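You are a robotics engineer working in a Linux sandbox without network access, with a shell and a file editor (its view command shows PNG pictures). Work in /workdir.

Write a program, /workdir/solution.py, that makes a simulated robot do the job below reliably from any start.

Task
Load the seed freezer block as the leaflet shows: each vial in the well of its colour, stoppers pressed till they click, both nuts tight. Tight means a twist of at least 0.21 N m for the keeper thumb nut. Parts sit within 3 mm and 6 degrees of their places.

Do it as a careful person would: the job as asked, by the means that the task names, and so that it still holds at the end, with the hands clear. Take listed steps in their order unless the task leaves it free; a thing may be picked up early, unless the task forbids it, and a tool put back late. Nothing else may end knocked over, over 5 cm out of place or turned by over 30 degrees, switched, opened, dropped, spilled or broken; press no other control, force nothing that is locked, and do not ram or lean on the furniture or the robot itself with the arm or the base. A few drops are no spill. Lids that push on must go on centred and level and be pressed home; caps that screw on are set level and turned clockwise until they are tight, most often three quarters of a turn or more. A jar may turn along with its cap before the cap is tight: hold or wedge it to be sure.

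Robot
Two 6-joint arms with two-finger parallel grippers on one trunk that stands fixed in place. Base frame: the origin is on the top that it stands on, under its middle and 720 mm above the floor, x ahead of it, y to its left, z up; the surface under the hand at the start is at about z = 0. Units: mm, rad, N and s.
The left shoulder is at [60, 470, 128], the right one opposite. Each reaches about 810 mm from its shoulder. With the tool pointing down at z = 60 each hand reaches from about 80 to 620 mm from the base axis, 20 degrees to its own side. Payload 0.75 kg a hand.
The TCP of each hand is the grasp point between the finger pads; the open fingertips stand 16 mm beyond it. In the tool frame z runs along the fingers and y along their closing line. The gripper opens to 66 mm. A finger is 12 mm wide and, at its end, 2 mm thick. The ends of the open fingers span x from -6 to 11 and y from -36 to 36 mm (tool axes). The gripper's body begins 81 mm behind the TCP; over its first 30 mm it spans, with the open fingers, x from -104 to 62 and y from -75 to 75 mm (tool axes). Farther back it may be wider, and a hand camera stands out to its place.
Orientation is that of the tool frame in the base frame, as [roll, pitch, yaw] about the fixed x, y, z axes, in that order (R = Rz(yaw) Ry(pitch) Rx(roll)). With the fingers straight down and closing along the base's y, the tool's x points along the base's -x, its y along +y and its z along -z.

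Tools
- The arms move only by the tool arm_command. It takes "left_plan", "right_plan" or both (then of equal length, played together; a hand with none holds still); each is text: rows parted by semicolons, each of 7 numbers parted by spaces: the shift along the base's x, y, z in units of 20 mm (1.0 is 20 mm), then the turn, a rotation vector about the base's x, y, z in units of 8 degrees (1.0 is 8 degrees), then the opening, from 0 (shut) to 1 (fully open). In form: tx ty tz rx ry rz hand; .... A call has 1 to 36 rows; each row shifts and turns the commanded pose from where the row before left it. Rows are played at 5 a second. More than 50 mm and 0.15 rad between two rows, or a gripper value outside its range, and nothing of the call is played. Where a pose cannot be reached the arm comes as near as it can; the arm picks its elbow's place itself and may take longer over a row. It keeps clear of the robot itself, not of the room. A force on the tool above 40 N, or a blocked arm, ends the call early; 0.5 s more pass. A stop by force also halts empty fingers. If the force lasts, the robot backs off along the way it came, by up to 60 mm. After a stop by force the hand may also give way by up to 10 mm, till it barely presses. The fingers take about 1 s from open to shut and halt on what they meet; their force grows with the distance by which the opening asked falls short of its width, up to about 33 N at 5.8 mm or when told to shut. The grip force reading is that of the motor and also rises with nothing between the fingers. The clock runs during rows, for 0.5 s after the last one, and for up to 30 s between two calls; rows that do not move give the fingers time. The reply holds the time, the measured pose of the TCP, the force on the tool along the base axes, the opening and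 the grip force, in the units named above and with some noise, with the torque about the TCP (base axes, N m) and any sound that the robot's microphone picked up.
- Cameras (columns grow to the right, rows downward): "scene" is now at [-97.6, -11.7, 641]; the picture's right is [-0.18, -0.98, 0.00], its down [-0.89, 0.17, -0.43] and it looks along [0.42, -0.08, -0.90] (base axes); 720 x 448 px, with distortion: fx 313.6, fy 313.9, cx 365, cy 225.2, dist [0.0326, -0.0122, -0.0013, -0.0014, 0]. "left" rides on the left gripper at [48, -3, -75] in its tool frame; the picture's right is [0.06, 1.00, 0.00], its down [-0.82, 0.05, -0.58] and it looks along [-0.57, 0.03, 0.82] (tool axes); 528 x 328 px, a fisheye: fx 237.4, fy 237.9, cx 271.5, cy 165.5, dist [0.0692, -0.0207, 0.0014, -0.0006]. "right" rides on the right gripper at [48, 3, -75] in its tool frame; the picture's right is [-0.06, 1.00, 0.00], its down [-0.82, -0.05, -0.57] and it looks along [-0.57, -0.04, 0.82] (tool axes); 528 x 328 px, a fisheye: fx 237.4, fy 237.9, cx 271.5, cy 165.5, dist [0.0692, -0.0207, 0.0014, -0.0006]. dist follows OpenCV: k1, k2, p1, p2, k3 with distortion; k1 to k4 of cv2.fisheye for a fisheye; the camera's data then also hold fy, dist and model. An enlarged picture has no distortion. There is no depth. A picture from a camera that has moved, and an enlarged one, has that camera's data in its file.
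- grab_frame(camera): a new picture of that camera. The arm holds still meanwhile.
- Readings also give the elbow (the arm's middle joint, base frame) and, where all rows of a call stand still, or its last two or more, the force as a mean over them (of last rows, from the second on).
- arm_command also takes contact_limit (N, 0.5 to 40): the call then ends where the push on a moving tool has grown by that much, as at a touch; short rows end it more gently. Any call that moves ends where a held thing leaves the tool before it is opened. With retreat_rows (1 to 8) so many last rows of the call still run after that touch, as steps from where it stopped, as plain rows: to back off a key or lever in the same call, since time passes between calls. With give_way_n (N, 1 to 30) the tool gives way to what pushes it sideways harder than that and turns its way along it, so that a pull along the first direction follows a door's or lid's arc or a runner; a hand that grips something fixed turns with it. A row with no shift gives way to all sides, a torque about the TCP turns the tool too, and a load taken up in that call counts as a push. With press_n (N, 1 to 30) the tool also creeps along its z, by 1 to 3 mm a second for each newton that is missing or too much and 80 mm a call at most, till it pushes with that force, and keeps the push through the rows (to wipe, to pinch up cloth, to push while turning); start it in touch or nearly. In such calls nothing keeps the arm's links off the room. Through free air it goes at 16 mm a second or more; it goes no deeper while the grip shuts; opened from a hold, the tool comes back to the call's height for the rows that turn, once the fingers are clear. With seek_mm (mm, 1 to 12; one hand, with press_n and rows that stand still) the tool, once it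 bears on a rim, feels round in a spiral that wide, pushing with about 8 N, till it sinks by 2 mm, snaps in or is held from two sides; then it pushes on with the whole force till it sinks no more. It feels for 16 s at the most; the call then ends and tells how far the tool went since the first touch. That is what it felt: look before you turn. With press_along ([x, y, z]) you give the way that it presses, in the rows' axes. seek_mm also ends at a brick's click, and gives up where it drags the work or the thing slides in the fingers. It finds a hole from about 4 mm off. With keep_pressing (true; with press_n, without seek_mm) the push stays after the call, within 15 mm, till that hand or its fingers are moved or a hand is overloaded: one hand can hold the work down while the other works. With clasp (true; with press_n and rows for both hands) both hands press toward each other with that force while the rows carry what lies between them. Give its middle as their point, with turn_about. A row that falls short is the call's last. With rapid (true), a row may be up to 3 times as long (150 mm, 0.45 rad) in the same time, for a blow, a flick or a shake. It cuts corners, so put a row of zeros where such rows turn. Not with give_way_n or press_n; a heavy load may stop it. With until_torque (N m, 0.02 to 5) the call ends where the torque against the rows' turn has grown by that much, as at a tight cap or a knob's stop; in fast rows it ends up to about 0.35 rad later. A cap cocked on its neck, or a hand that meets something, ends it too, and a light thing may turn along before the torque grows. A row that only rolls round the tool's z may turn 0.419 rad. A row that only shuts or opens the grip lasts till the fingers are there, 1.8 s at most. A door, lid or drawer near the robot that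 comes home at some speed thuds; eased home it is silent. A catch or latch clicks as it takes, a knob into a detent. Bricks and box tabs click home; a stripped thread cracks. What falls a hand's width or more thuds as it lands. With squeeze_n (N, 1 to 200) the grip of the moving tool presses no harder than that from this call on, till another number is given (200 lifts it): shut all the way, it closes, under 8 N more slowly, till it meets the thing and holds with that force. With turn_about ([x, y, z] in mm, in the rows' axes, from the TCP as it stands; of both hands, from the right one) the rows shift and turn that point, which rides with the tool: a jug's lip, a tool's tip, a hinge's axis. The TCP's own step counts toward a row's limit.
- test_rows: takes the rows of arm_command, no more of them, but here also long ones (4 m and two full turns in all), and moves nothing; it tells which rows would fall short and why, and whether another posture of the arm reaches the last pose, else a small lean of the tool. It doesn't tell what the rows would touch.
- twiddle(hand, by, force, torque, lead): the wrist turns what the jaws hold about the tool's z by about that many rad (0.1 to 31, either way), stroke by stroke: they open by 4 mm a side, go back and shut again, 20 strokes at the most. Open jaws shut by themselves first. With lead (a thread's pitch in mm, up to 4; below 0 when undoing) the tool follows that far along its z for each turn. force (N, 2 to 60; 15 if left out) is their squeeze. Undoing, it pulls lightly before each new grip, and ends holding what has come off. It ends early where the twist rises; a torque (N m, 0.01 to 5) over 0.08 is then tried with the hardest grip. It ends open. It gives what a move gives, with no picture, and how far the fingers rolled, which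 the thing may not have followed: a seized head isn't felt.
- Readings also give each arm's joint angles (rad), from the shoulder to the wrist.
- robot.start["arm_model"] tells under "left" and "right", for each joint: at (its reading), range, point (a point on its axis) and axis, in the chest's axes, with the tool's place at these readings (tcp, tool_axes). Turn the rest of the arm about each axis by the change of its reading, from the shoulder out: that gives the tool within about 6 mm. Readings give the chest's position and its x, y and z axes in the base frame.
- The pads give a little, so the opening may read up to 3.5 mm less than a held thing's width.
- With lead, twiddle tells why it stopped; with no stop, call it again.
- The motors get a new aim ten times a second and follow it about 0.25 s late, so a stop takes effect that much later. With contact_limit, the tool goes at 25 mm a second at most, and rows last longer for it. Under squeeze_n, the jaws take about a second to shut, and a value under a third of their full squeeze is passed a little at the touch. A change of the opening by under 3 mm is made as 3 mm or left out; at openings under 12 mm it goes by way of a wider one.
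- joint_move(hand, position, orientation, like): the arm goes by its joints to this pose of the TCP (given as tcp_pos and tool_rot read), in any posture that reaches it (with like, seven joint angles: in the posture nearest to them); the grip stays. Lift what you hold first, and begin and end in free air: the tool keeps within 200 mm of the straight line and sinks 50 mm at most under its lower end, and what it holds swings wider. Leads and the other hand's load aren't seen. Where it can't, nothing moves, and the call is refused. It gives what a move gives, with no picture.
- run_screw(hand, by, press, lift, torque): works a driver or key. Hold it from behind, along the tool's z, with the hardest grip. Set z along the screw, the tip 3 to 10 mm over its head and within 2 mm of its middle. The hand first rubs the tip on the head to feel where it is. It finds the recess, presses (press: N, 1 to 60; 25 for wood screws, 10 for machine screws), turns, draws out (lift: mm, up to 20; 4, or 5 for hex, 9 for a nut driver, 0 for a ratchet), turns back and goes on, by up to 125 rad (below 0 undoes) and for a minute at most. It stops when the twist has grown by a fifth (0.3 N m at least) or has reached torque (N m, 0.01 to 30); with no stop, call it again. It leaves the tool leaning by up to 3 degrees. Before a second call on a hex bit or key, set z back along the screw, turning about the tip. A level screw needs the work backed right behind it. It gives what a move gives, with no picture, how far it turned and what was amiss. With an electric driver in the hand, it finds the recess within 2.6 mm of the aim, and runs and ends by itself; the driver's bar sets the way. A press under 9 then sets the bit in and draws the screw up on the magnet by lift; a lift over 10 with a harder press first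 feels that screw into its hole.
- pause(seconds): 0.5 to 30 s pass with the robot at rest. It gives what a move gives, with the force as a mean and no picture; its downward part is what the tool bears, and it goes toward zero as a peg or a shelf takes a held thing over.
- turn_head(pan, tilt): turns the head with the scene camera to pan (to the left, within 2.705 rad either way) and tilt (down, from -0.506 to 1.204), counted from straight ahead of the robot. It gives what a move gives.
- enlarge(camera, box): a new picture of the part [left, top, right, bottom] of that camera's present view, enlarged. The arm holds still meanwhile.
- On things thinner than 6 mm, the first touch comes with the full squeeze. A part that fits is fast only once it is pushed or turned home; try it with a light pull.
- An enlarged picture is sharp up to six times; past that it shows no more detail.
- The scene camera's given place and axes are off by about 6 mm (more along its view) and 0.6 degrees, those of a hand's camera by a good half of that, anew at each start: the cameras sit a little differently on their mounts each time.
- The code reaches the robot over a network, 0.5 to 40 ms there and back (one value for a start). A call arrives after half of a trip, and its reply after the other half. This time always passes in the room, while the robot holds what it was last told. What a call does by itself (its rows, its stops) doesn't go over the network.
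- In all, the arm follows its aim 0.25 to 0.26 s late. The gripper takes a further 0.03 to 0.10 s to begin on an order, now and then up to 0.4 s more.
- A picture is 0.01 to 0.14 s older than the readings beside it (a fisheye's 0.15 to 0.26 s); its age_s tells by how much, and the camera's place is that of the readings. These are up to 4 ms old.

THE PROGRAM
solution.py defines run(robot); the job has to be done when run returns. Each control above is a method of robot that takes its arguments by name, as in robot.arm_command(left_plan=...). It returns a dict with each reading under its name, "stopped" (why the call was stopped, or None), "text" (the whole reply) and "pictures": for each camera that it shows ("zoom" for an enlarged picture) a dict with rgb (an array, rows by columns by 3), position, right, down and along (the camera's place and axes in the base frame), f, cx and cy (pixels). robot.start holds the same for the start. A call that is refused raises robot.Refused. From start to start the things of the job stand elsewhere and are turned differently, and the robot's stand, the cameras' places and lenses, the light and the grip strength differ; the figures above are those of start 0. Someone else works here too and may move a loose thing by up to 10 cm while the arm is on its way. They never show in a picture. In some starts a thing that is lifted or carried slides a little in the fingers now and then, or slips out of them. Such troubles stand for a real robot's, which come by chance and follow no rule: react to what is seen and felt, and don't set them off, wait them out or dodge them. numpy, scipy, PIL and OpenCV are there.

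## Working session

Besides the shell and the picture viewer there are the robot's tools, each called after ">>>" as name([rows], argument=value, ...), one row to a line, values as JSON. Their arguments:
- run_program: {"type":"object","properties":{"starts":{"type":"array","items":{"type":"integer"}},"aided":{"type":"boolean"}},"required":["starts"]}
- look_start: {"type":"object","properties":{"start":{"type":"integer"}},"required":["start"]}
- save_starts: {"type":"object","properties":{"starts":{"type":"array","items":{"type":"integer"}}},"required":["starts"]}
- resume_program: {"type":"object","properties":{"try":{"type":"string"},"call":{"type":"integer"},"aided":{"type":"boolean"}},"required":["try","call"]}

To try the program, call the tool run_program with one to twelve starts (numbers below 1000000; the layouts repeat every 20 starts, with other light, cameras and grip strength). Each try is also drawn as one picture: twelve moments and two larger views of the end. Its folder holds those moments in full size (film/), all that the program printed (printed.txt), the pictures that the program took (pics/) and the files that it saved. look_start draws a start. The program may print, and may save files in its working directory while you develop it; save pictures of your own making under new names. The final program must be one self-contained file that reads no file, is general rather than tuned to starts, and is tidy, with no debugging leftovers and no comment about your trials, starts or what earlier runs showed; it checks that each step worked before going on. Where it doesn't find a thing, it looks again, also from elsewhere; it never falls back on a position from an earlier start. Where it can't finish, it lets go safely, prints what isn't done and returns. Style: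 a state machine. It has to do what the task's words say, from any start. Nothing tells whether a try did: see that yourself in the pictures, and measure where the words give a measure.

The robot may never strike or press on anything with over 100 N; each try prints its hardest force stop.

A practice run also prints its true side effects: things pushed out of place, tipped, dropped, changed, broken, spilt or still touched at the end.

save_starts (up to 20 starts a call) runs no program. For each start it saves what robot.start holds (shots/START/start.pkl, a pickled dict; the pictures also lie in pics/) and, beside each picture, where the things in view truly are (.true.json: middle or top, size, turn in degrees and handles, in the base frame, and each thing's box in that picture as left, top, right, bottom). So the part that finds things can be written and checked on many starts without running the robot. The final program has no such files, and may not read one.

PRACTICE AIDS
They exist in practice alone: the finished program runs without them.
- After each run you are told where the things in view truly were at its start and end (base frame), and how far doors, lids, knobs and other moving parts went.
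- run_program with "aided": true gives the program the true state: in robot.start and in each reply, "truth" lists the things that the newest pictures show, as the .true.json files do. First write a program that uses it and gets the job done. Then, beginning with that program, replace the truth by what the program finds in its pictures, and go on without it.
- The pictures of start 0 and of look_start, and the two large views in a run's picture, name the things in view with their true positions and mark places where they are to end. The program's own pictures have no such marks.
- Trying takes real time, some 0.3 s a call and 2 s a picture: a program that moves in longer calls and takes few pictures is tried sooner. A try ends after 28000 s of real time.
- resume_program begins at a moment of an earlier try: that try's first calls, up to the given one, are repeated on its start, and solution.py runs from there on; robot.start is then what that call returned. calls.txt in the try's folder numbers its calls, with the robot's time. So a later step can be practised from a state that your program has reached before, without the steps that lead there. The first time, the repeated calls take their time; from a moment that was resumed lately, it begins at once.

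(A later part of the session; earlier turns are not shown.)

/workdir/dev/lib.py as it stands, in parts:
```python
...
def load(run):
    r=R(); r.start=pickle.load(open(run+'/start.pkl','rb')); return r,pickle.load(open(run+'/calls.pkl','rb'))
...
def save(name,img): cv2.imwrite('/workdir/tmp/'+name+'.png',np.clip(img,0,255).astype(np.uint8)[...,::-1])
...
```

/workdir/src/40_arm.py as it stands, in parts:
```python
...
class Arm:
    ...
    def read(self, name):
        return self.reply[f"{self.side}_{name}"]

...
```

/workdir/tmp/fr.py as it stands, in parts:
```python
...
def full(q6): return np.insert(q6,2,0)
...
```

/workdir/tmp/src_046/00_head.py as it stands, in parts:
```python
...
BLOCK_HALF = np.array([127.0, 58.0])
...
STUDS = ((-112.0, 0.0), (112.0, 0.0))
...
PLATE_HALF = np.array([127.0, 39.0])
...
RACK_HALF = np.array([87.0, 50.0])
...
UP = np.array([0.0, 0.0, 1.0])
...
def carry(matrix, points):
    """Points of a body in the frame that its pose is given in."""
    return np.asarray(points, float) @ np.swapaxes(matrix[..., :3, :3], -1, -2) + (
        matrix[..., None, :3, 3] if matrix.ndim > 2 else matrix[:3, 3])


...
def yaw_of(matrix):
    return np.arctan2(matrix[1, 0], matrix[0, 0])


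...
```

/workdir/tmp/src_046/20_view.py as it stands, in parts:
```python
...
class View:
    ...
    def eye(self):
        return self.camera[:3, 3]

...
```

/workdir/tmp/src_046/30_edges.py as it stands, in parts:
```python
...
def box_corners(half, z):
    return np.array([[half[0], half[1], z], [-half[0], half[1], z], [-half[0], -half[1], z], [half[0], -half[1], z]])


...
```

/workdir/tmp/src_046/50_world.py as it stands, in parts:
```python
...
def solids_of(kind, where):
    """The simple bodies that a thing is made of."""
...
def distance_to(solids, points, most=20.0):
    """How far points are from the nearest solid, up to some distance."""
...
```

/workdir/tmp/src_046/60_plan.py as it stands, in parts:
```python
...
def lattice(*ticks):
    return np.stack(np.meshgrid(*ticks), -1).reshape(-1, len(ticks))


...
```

View /workdir/runs/046_start115/film.png

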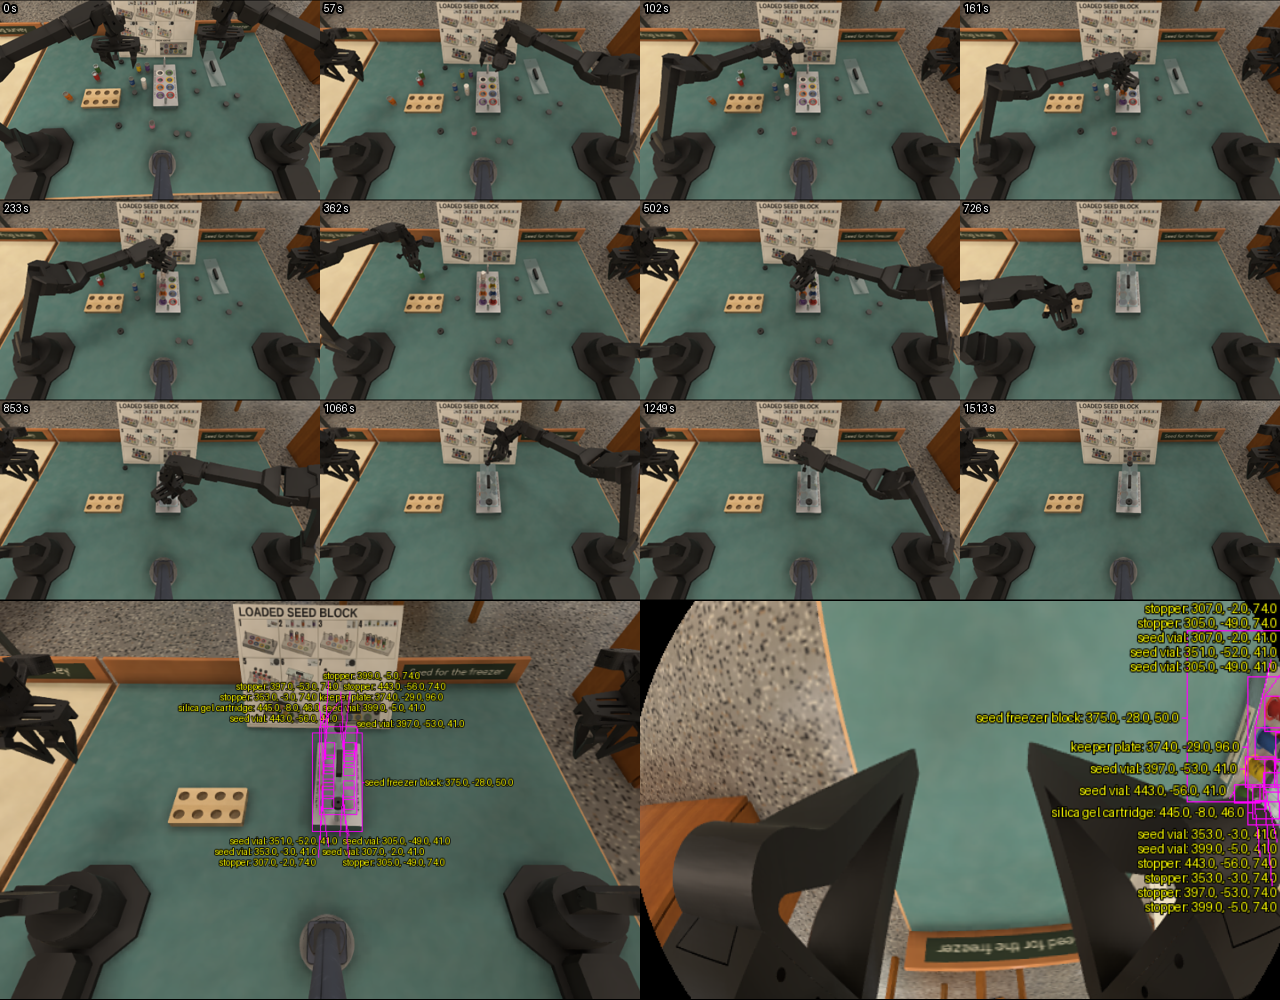

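```bash
cd /workdir && cat dev/t8.py dev/lib.py dev/t5.py | cut -c1-260; cat src/55_scan.py
```

```text
exec(open('/workdir/dev/sv.py').read())
import time
def load_world(n):
    d=pickle.load(open('/workdir/shots/%d/start.pkl'%(n%20),'rb')); r=R(); r.start=d; arms=[Arm(r,s) for s in('left','right')]; w=World(arms)
    w.table,w.places,L=pickle.load(open('/workdir/tmp/world_%d.pkl'%n,'rb')); w.loose=[Part(k,flat_pose(*P[:2,3],yaw_of(P),P[2,3]),c) for k,P,c in L]; return arms,w
def tilt_of(g): return np.arctan2(g[0,2],-g[2,2])
def info(a,tools,costs,width,solids):
    T=tools[costs.argmin()]; q=a.kin.joints(T); return T,'c%.1f e%.2f cl%.0f'%(costs.min(),q[2],clearance(a,T[None],width,solids)[0])
if __name__=='__main__':
  for n in [int(a) for a in sys.argv[1:]] or sorted(surveys()):
    arms,w=load_world(n); t0=time.time(); out=[]; steps=list(STEPS)
    print('==',n,'calib',[len(calibration_poses(a,w,8,np.random.default_rng(0))) for a in arms])
    while steps:
        st=steps[0]; seat=w.block@st.seat; part=w.nearest(st.name,seat[:3,3])[0]; pl=plan_clearing(arms,steps,w) or plan_step(arms,part,seat,w); part=pl.part
        if pl.hand is None: print('  NO PLAN',st.words,part.middle); w.loose.remove(part); steps.pop(0); continue
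        a=pl.hand; tgt=seat if pl.spot is None else pl.spot; so=w.solids(without=[part]); g=GRIPS[part.kind]
        T1,i1=info(a,*ways_to_take(a,part,pl.grip,w),g.opening,so); T2,i2=info(a,*ways_to_put(a,part,tgt,pl.grip,w),g.opening,so)
        H1=raised(a,T1,CARRY_HEIGHT-part.pose[2,3]); H2=raised(a,T2,CARRY_HEIGHT-tgt[2,3]); a.tool=lambda H1=H1:H1
        rt=route(a,H2,g.width,so,carry(inverse(pl.grip),part_points(part.kind)))
        if pl.cost>7 or pl.spot is not None or rt is None: print('  %-28s %s %.1f tilt %.2f take %s put %s'%(st.words,a.side,pl.cost,tilt_of(pl.grip),i1,i2),part.middle[:2].round(),'' if pl.spot is None else 'RELAY %s'%pl.spot[:2,3],'NO ROUTE' if rt is None el
        if pl.spot is not None: part.pose=pl.spot; continue
        if st.kind=='nut':
            part.pose=seat; h,T=plan_stroke(arms,part,w); G=inverse(seat)@T; tools,c=ways_in(h,part,seat,G,w); print('  stroke',h.side,'tilt %.2f'%np.arccos(-T[2,2]),'len %.1f'%(np.cumprod(c<6).sum()*.131))
        w.loose.remove(part); w.seated.append(Part(st.kind,st.home,st.colour)); steps.pop(0)
    print('  %.0fs'%(time.time()-t0))
import sys,pickle,glob,json
exec(''.join(open(f).read() for f in sorted(glob.glob(__import__('os').environ.get('SRC','/workdir/src')+'/*.py'))))
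np.set_printoptions(precision=2, suppress=True, linewidth=190)
class R: pass
def load(run):
    r=R(); r.start=pickle.load(open(run+'/start.pkl','rb')); return r,pickle.load(open(run+'/calls.pkl','rb'))
def picture(path):
    p=json.load(open(path.replace('.png','.json'))); p['rgb']=cv2.imread(path)[...,::-1].copy(); return p
def draw(view,pts,img,col=(255,0,0),k=1):
    for u in view.pixels(pts): cv2.circle(img,tuple(int(x) for x in ((u+.5)*k-.5)*16),8,col,-1,cv2.LINE_AA,4)
def save(name,img): cv2.imwrite('/workdir/tmp/'+name+'.png',np.clip(img,0,255).astype(np.uint8)[...,::-1])
def sheet(imgs,cols):
    h=max(i.shape[0] for i in imgs); w=max(i.shape[1] for i in imgs); rows=(len(imgs)+cols-1)//cols
    S=np.zeros((h*rows,w*cols,3),np.uint8)
    for n,i in enumerate(imgs): S[n//cols*h:n//cols*h+i.shape[0],n%cols*w:n%cols*w+i.shape[1]]=np.clip(i,0,255)
    return S
def lean_of(m): return np.arccos(np.clip(m[2,2],-1,1))
def wrap(a): return (a+np.pi)%(2*np.pi)-np.pi
exec(open('/workdir/dev/sv.py').read())
import time
def alltruth(n,d):
    T={}
    for L in [d['truths'][0],d['start']['truth']]+[json.load(open(f)) for f in glob.glob('/workdir/shots/%d/pics/*.true.json'%(n%20))]:
        for t in (L if isinstance(L,list) else L['things']):
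            if 'centre' in t: T[(t['name'],tuple(t['centre']))]=t
    return list(T.values())
def world_of(n):
    v,d=survey_view(n); r=R(); r.start=d['start']; arms=[Arm(r,s) for s in('left','right')]; w=World(arms)
    s=Scan(v,w); B=s.block(); f=locate(v,rings_outline,B,8,[10,10,10,.03,.03,.05])
    T=alltruth(n,d); t=[t for t in T if 'block' in t['name']][0]; B=flat_pose(*t['centre'][:2],np.radians(t['yaw']))
    v.camera=B@inverse(f.pose)@v.camera; w.places['block']=B
    s=Scan(v,w); w.table=s.table(); w.places['rack']=s.rack(); w.places['leaflet']=s.leaflet(); w.places={k:p for k,p in w.places.items() if p is not None}
    w.update(s); return v,arms,w,T,f,s
if __name__=='__main__':
  ims=[]
  for n in [int(a) for a in sys.argv[1:]] or sorted(surveys()):
    t0=time.time(); v,arms,w,T,f,s=world_of(n)
    cnt={k:sum(p.kind==k for p in w.loose) for k in HEIGHTS}; miss=[]; errs=[]
    for t in T:
        k=[k for k in HEIGHTS if k in t['name']]
        if not k: continue
        e=min([np.linalg.norm(p.pose[:2,3]-t['centre'][:2]) for p in w.loose if p.kind==k[0]]+[99])
        if e>8: miss.append((k[0],t['centre'][:2]))
        else: errs.append(e)
    print(n,'%.1fs'%(time.time()-t0),'blk %.2f'%f.share,[(w.places[k][:2,3].round(),round(np.degrees(yaw_of(w.places[k])),1)) for k in list(w.places)[1:]],list(cnt.values()),'err %.1f'%max(errs),'miss',miss)
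    im=np.clip(v.rgb*1.2,0,255).astype(np.uint8)
    for so in w.solids():
        cv2.polylines(im,[cv2.convexHull(v.pixels(so.hull()).astype(np.int32))],True,(255,0,255),2)
    for p in w.loose: cv2.putText(im,(p.colour or p.kind)[:3],tuple(int(x) for x in v.pixels(p.middle)+[20,0]),0,1,(255,255,0),2)
    ims.append(cv2.resize(im[100:1150,250:1850],None,fx=.5,fy=.5,interpolation=cv2.INTER_AREA))
    pickle.dump((w.table,w.places,[(p.kind,p.pose,p.colour) for p in w.loose]),open('/workdir/tmp/world_%d.pkl'%n,'wb'))
  save('a',sheet(ims[:6],2))


# ---------------------------------------------------------------- finding things

SHADES = {name: code for code, name in enumerate(["other", "hidden", "table", "wood", "grey", "white", *TINTS])}
GRID_STEP = 3.0
GRID = np.stack(np.meshgrid(np.arange(-90, 780, GRID_STEP), np.arange(-660, 660, GRID_STEP), [0.0], indexing="ij"),
                -1)[:, :, 0]


def shade_table():
    """The shade of each colour, for chromas from -2 to 2 in steps of 0.02."""
    tones = np.stack(np.meshgrid(*[np.linspace(-2, 2, 201)] * 2, indexing="ij"), -1) - GREY
    table = np.zeros(tones.shape[:2], np.uint8)
    for name, tint in {"table": chroma(TABLE_COLOUR), "wood": WOOD, **TINTS}.items():
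        size, way = np.linalg.norm(tint - GREY), unit(tint - GREY)
        along, across = tones @ way, np.abs(tones @ [-way[1], way[0]])
        table[(along > 0.55 * size) & (along < 1.55 * size) & (across < 0.07 + 0.15 * along)] = SHADES[name]
    table[np.linalg.norm(tones - [0.03, -0.02], axis=-1) < 0.15] = SHADES["grey"]
    return table


SHADE_TABLE = shade_table()


def shades_of(view):
    """Sorts a picture's pixels by colour, with the table as the measure of the light."""
    few = view.rgb[::5, ::5]
    red, blue = np.moveaxis(chroma(few), -1, 0)
    teal = (red > -0.5) & (red < -0.12) & (np.abs(blue + 0.1) < 0.18) & (view.covered[::5, ::5] == 0)
    gains = TABLE_COLOUR / np.median(few[teal], 0) if teal.mean() > 0.02 else 1.0
    rgb = view.rgb * np.float32(gains)
    red, blue = np.moveaxis(np.clip(np.round(chroma(rgb) / 0.02) + 100, 0, 200).astype(np.uint8), -1, 0)
    shades = SHADE_TABLE[red, blue]
    shades[rgb.max(-1) < 0.3 * TABLE_COLOUR[1]] = SHADES["grey"]
    shades[(shades == SHADES["grey"]) & (rgb[..., 1] > 1.2 * TABLE_COLOUR[1])] = SHADES["white"]
    shades[view.covered > 0] = SHADES["hidden"]
    return shades


def border_probes(values, half, gap):
    """Probes that ask for a map's values just inside a rectangle's border and for none just outside."""
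    spots = np.array([(x, y) for x in (-1, -0.5, 0, 0.5, 1) for y in (-1, 1)] + [(-1, 0), (1, 0)])
    outward, rest = np.trunc(spots), 1 - values
    return ([(values, spot * half - gap * way) for spot, way in zip(spots, outward)]
            + [(rest, spot * half + gap * way) for spot, way in zip(spots, outward)])


def kind_of_cap(view, part):
    """Tells a nut from a stopper by the dark hole in its top."""
    hole, face = (view.colours(carry(part.pose, circle_points(radius, HEIGHTS[part.kind], 8))).mean(-1)
                  for radius in (1.2, 7))
    return "nut" if np.median(hole) < 0.62 * np.median(face) else "stopper"


class Scan:
    """Searches a wide picture for things: by their colours first, then by their outlines."""

    def __init__(self, view, world, centre=(0, 0), reach=2000):
        self.view, self.world, self.centre, self.reach = view, world, np.asarray(centre[:2]), reach
        middle = (self.centre - GRID[0, 0, :2]) / GRID_STEP
        self.window = tuple(slice(max(0, int(m - reach / GRID_STEP)), int(m + reach / GRID_STEP) + 1) for m in middle)
        self.grid = GRID[self.window]
        self.shades = shades_of(view)
        self.toward = unit((view.eye - self.grid) * [1, 1, 0])

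    def shade_at(self, points):
        return self.view.look_up(self.shades, points, SHADES["hidden"])

    def layer(self, name, z):
        """A map of where a shade is seen, if it lies at some height."""
        return (self.shade_at(self.grid + z * UP) == SHADES[name]).astype(np.float32)

    def girdle(self, radius, angles, heights):
        """For each place on the grid, the shades on a cylinder there; the angle 0 faces the camera."""
        return np.array([self.shade_at(self.grid + radius * self.toward @ about(2, angle) + z * UP)
                         for angle in angles for z in heights])

    def peaks(self, score, least, most):
        """The places of the highest peaks of a map."""
        score = ndimage.uniform_filter(score.astype(np.float32), 3)
        places = []
        while len(places) < most and score.max() > least:
            places.append(self.grid[np.unravel_index(score.argmax(), score.shape)])
            score[np.linalg.norm(self.grid - places[-1], axis=-1) < 18] = 0
        return places

    def best_placing(self, probes, yaws):
        """The flat pose at which probes, each a map and a point of the body, have their highest mean."""
        best, pad, (rows, columns) = (-np.inf, None), 80, self.grid.shape[:2]
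        maps = {id(values): np.pad(values.astype(np.float32), pad) for values, _ in probes}
        for yaw in yaws:
            total = 0
            for values, point in probes:
                row, column = pad + np.round(about(2, yaw)[:2, :2] @ point / GRID_STEP).astype(int)
                total = total + maps[id(values)][row:row + rows, column:column + columns]
            if total.max() > best[0] * len(probes):
                place = self.grid[np.unravel_index(total.argmax(), total.shape)]
                best = total.max() / len(probes), flat_pose(*place[:2], yaw)
        return best

    def hide(self, solids):
        mask = self.view.outline(hulls_of(solids), 2)
        self.view.covered |= mask
        self.shades[mask > 0] = SHADES["hidden"]

    def hide_block(self):
        self.hide(self.world.solids(without=["rack", "leaflet", *self.world.loose]))

    def bare(self, part):
        """Whether the table shows where a part should be."""
        points = part.middle + circle_points(5, 0.25 * HEIGHTS[part.kind], 8)
        searched = np.abs(part.middle[:2] - self.centre).max() < self.reach - 15
        return searched and np.mean(self.shade_at(points) == SHADES["table"]) > 0.8

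    def fit(self, name, where, reach, turning=0.001):
        return locate(self.view, OUTLINES[name], where, reach, [8, 8, 0.5, 0.002, 0.002, turning])

    def fit_long(self, name, where, degrees):
        """Fits a thing that may also be turned by so many degrees."""
        yaws = np.radians(np.arange(-degrees, degrees + 1, 3))
        return max((self.fit(name, where @ flat_pose(0, 0, yaw), 12, 0.1) for yaw in yaws), key=lambda fit: fit.count)

    # the things that stay

    def table(self):
        """A map of the table's top, short of its edges."""
        patches, _ = ndimage.label(ndimage.binary_opening(self.layer("table", 0), iterations=2))
        sizes = np.bincount(patches.ravel())[patches]
        cells = np.argwhere((patches > 0) & (sizes > 400))[:, ::-1].astype(np.int32)
        if not len(cells):
            raise Trouble("the table isn't to be seen")
        top = cv2.fillConvexPoly(np.zeros(patches.shape, np.uint8), cv2.convexHull(cells), 1)
        return ndimage.binary_erosion(top, iterations=5)

    def block(self):
        level = self.shade_at(self.grid + BLOCK_TOP * UP)
        radii = GRID_STEP * np.hypot(*np.mgrid[-7:8, -7:8])
        ring = ((radii > 12.5) & (radii < 20.5)).astype(np.float32)
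        probes = [(cv2.filter2D((level == SHADES[name]).astype(np.float32), -1, ring / ring.sum()), WELLS[name])
                  for name in TINTS]
        score, where = self.best_placing(probes, np.radians(np.arange(0, 360, 3)))
        return where if score > 0.15 else None

    def rack(self):
        wood = ndimage.uniform_filter(self.layer("wood", RACK_TOP), 3)
        score, where = self.best_placing(border_probes(wood, RACK_HALF, 5), np.radians(np.arange(0, 180, 2)))
        return self.fit_long("rack", where, 6).pose if score > 0.7 else None

    def leaflet(self):
        self.hide_block()
        paper = ndimage.uniform_filter(self.layer("white", 0) + self.layer("grey", 0), 3)
        table, half = 1 - paper, LEAFLET_HALF[0]
        foot = np.linspace(-0.95, 0.95, 12) * half
        probes = ([(paper, (7, y)) for y in foot] + [(table, (-7, y)) for y in foot]
                  + [(values, (x, side * (half + out))) for x in (15, 30) for side in (-1, 1)
                     for values, out in ((paper, -9), (table, 15))])
        score, where = self.best_placing(probes, np.radians(np.arange(-40, 41, 1.5)))
        return self.fit_long("leaflet", where, 6).pose if score > 0.72 else None

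    # the loose parts

    def floor(self, place):
        """The height at which a part stands at a place."""
        rack = self.world.places.get("rack")
        return RACK_FLOOR * bool(rack is not None and solids_of("rack", rack)[0].distance(place + 5 * UP) < 0)

    def vials(self, free):
        labels = self.girdle(12, np.linspace(-0.9, 0.9, 5), (26, 34, 42, 50))
        beside = self.girdle(24, (-1.9, -1.4, 1.4, 1.9), (30, 46))
        for colour in TINTS:
            score = (labels == SHADES[colour]).mean(0) - (beside == SHADES[colour]).mean(0)
            for place in self.peaks(score * free, 0.35, 5):
                fit = self.fit(f"{colour} vial", pose(place + self.floor(place) * UP), 8)
                if fit.share > 0.5:
                    yield Part("vial", fit.pose, colour)
                    break

    def cartridges(self, free):
        side = np.isin(self.girdle(12, (-0.7, 0, 0.7), (6, 16, 62)), [SHADES["white"], SHADES["grey"]]).mean(0)
        top = (self.girdle(7, np.arange(6) * np.pi / 3, [HEIGHTS["cartridge"]]) == SHADES["white"]).mean(0)
        beside = (self.girdle(24, (-1.6, 1.6), (30, 50, 68)) == SHADES["white"]).mean(0)
        fits = [self.fit("cartridge", pose(place + self.floor(place) * UP), 8)
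                for place in self.peaks((side * top - 0.3 * beside) * free, 0.45, 10)]
        best = max(fits, key=lambda fit: fit.count, default=None)
        if best and best.share > 0.6:
            yield Part("cartridge", best.pose)

    def plates(self, free):
        light = self.view.colours(self.grid + 19 * UP).mean(-1)
        dark = (light < 0.8 * ndimage.uniform_filter(light, 21)) * self.layer("grey", 19) * free
        dark = ndimage.uniform_filter(dark, 3)
        rest = (1 - dark) * free
        probes = ([(dark, (x, 0)) for x in np.linspace(-28, 28, 8)]
                  + [(rest, (x, y)) for x in (-20, 0, 20) for y in (-24, 24)] + [(rest, (x, 0)) for x in (-52, 52)])
        score, where = self.best_placing(probes, np.radians(np.arange(0, 180, 6)))
        if score > 0.8:
            fit = self.fit_long("plate", where, 18)
            if fit.share > 0.5:
                yield Part("plate", fit.pose)

    def caps(self, free):
        """Stoppers and nuts."""
        angles = np.arange(8) * np.pi / 4
        top = self.girdle(8, angles, [17])
        score = (top == SHADES["grey"]).sum(0) / np.maximum((top != SHADES["hidden"]).sum(0), 5)
        score -= 0.6 * (self.girdle(24, angles, [12]) == SHADES["grey"]).mean(0)
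        for place in self.peaks(score * free, 0.55, 20):
            fit = self.fit("nut", pose(place), 6)
            kind = kind_of_cap(self.view, Part("nut", fit.pose))
            if kind == "stopper":
                fit = self.fit(kind, pose(place), 6)
            if fit.share > 0.6 and fit.count > 40:
                yield Part(kind, fit.pose)

    def parts(self):
        """All loose parts in sight. Each hides what lies behind it from the searches that follow."""
        fixed = self.world.solids(without=["rack", *self.world.loose])
        free = self.world.table[self.window] & (distance_to(fixed, self.grid + 3 * UP) > 8)
        self.hide_block()
        found = []
        for search in (self.vials, self.plates, self.cartridges, self.caps):
            for part in search(free):
                if all(apart(part.pose, other.pose) > 20 for other in found):
                    found.append(part)
                    self.hide(part.solids())
                    free = free & (distance_to(part.solids(), self.grid + 3 * UP) > 8)
        return found
```

```bash
cd /workdir && cat > dev/t46.py <<'E'
exec(open('/workdir/dev/lib.py').read())
W=[pickle.load(open(f,'rb')) for f in sorted(glob.glob('/workdir/tmp/world_*.pkl'),key=lambda f:int(f.split('_')[1][:-4])%20)]
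im=np.full((900,1400,3),255,np.uint8); px=lambda p:(int(700-p[1]),int(800-p[0]))
col={'vial':(255,0,0),'cartridge':(255,150,0),'stopper':(0,0,255),'nut':(0,170,0),'plate':(150,0,150),'block':(0,0,0),'rack':(160,120,60),'leaflet':(130,130,130)}
mins=[]
for tb,pl,L in W:
    for k,P in list(pl.items())+[(k,P) for k,P,c in L if k=='plate']:
        h={'block':BLOCK_HALF,'rack':RACK_HALF,'plate':PLATE_HALF,'leaflet':(1,212)}[k]
        cv2.polylines(im,[np.array([px(p) for p in carry(P,box_corners(h,0))])],True,col[k],1)
    for k,P,c in L:
        if k!='plate': cv2.circle(im,px(P[:3,3]),5,col[k],-1)
    R_=[P[:3,3]*[1,1,0]+3*UP for k,P,c in L if k!='plate']; D=np.linalg.norm(np.array(R_)[:,None]-R_,axis=-1)+999*np.eye(len(R_))
    pt=[P for k,P,c in L if k=='plate'][0]; B=pl['block']
    d=lambda k,P:distance_to(solids_of(k,P),np.array(R_),300).min()
    bp=carry(B,lattice(np.linspace(-127,127,20),np.linspace(-58,58,10),[3.]))
    reach=[min(np.hypot(p[0]-60,abs(p[1])-470),999) for p in R_]
    print('B',B[:2,3].round(),round(np.degrees(yaw_of(B))),'leaf',pl['leaflet'][:2,3].round(),'gap %.0f'%distance_to(solids_of('leaflet',pl['leaflet']),bp,400).min(),'| part-part %.0f blk %.0f plate %.0f leaf %.0f rack %.0f'%(D.min(),d('block',B),d('plate',pt),d('leaflet',pl['leaflet']),d('rack',pl['rack'])),'| pole %.0f reach %.0f..%.0f'%(min(np.hypot(*p[:2]) for p in R_),min(reach),max(reach)),'studs',[round(np.hypot(p[0]-60,abs(p[1])-470)) for p in carry(B,[(*s,0) for s in STUDS])],'pl-blk %.0f'%distance_to(solids_of('plate',pt),bp,400).min())
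for s in(470,-470): cv2.circle(im,px((60,s)),105,(0,0,0),2); cv2.circle(im,px((60,s)),650,(200,200,200),1)
cv2.circle(im,px((0,0)),55,(0,0,0),2); save('a',im)
E
python3 dev/t46.py
```

```text
B [317. -83.] 109 leaf [633. -44.] gap 227 | part-part 54 blk 67 plate 81 leaf 70 rack 38 | pole 240 reach 150..666 studs [406, 499] pl-blk 219
B [292.  41.] -79 leaf [519.  56.] gap 137 | part-part 47 blk 68 plate 38 leaf 59 rack 40 | pole 139 reach 160..548 studs [382, 474] pl-blk 20
B [379. 124.] 174 leaf [622.   6.] gap 110 | part-part 61 blk 65 plate 58 leaf 38 rack 50 | pole 156 reach 210..635 studs [560, 394] pl-blk 137
B [352. -22.] -90 leaf [584. -36.] gap 166 | part-part 50 blk 38 plate 132 leaf 57 rack 42 | pole 171 reach 157..617 studs [479, 445] pl-blk 238
B [375.  76.] 172 leaf [613.  59.] gap 102 | part-part 52 blk 39 plate 129 leaf 38 rack 64 | pole 152 reach 221..643 studs [591, 430] pl-blk 281
B [381. -54.] -92 leaf [626. -24.] gap 175 | part-part 49 blk 42 plate 168 leaf 50 rack 38 | pole 145 reach 234..685 studs [525, 439] pl-blk 144
B [383. -37.] -90 leaf [607.  30.] gap 157 | part-part 47 blk 40 plate 69 leaf 58 rack 29 | pole 214 reach 216..667 studs [510, 455] pl-blk 152
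B [430. -28.] -62 leaf [618. -36.] gap 83 | part-part 51 blk 65 plate 144 leaf 159 rack 41 | pole 163 reach 208..480 studs [510, 544] pl-blk 214
B [189. -10.] 114 leaf [635. -82.] gap 340 | part-part 49 blk 78 plate 67 leaf 82 rack 23 | pole 249 reach 218..628 studs [398, 387] pl-blk 184
B [370.  89.] -81 leaf [635. 204.] gap 192 | part-part 67 blk 54 plate 37 leaf 50 rack 34 | pole 193 reach 206..645 studs [398, 555] pl-blk 106
B [407. -38.] 92 leaf [530. -77.] gap 60 | part-part 46 blk 46 plate 53 leaf 126 rack 80 | pole 107 reach 126..517 studs [475, 524] pl-blk 157
B [390. -29.] -92 leaf [594. -17.] gap 136 | part-part 51 blk 43 plate 119 leaf 56 rack -3 | pole 224 reach 198..647 studs [511, 463] pl-blk 208
B [378. -23.] -96 leaf [610.  37.] gap 161 | part-part 52 blk 52 plate 51 leaf 67 rack 47 | pole 148 reach 181..634 studs [504, 454] pl-blk 68
B [312.  41.] -86 leaf [573.  87.] gap 204 | part-part 50 blk 44 plate 49 leaf 54 rack 52 | pole 99 reach 213..634 studs [400, 476] pl-blk 223
B [344.  10.] -13 leaf [587.  90.] gap 104 | part-part 62 blk 50 plate 95 leaf 113 rack 44 | pole 167 reach 144..504 studs [469, 601] pl-blk 38
B [375. -22.] 0 leaf [589.  26.] gap 84 | part-part 46 blk 33 plate 70 leaf 45 rack 61 | pole 138 reach 248..580 studs [492, 619] pl-blk 167
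B [164.   9.] -91 leaf [554.  87.] gap 323 | part-part 45 blk 86 plate 38 leaf 65 rack 31 | pole 327 reach 170..531 studs [365, 381] pl-blk 210
B [263.  54.] -94 leaf [590.  28.] gap 262 | part-part 52 blk 66 plate 127 leaf 102 rack -3 | pole 99 reach 155..599 studs [370, 456] pl-blk 189
B [150. -29.] -84 leaf [537. -23.] gap 312 | part-part 54 blk 59 plate 49 leaf 60 rack 37 | pole 250 reach 138..595 studs [395, 345] pl-blk 168
B [330. 130.] -90 leaf [595. 107.] gap 203 | part-part 58 blk 33 plate 114 leaf 47 rack 58 | pole 106 reach 128..616 studs [353, 527] pl-blk 66
```

View /workdir/tmp/a.png

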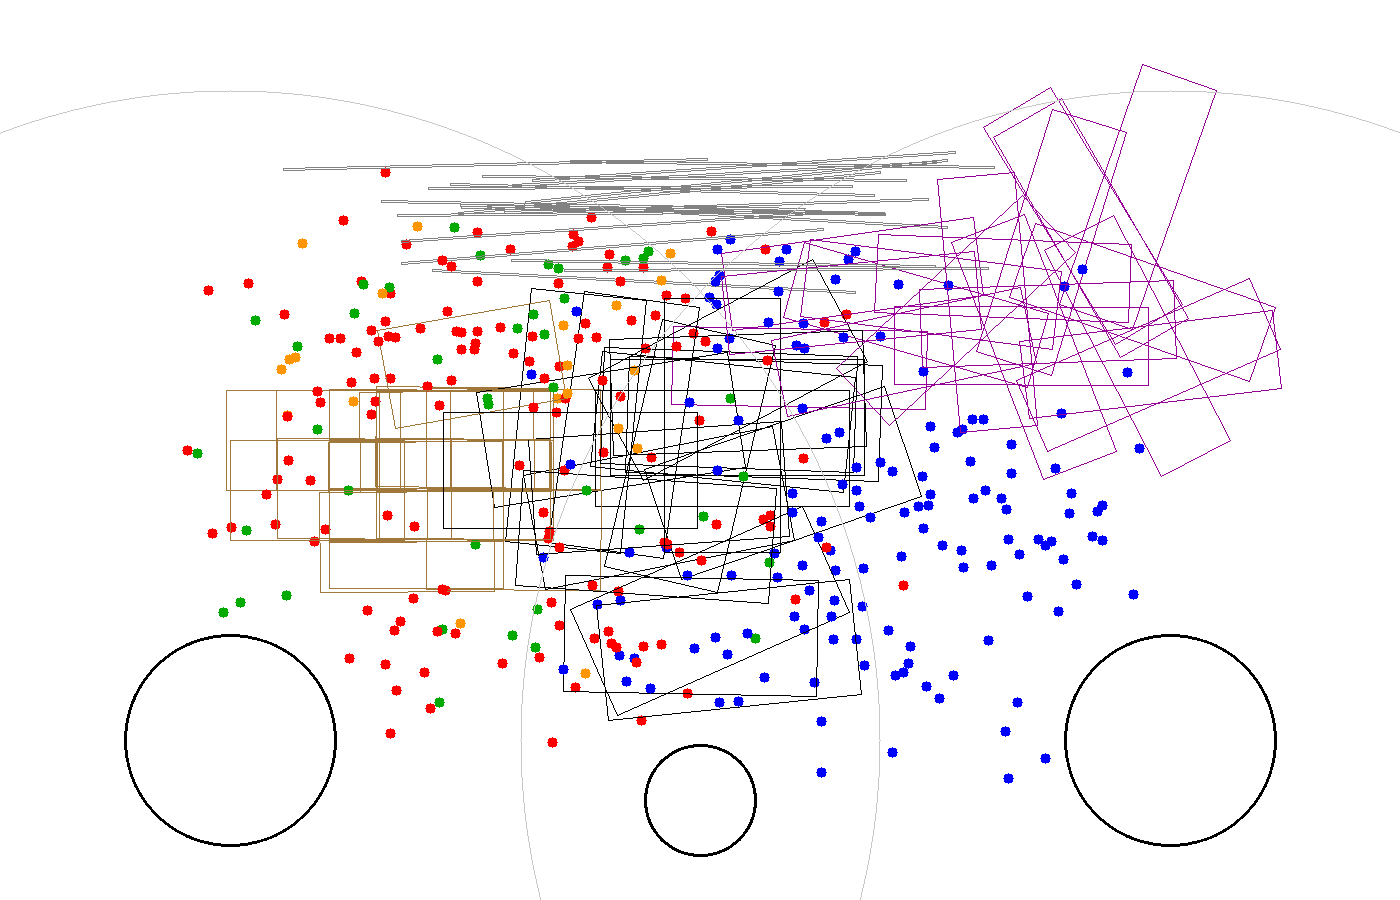

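```bash
cd /workdir && ls && wc -l src/*.py && cat build.sh
```

```text
__pycache__
build.sh
dev
pics
runs
shots
solution.py
src
start0
tmp
   189 src/00_head.py
    72 src/10_kin.py
   107 src/20_view.py
    27 src/25_head.py
   272 src/30_edges.py
   181 src/40_arm.py
    56 src/45_calib.py
   134 src/50_world.py
   228 src/55_scan.py
   288 src/60_plan.py
   194 src/70_hand.py
   420 src/80_job.py
  2168 total
#!/bin/bash
# usage: build.sh [experiment.py [checkpoint.pkl]]
cd /workdir; cat src/*.py > solution.py
if [ -n "$1" ]; then cat dev/hooks.py "$1" >> solution.py; fi
if [ -n "$2" ]; then python3 -c "
import zlib,base64,sys
print('_STATE=%r'%base64.b64encode(zlib.compress(open('$2','rb').read())).decode())" >> solution.py; fi
python3 -m py_compile solution.py
```

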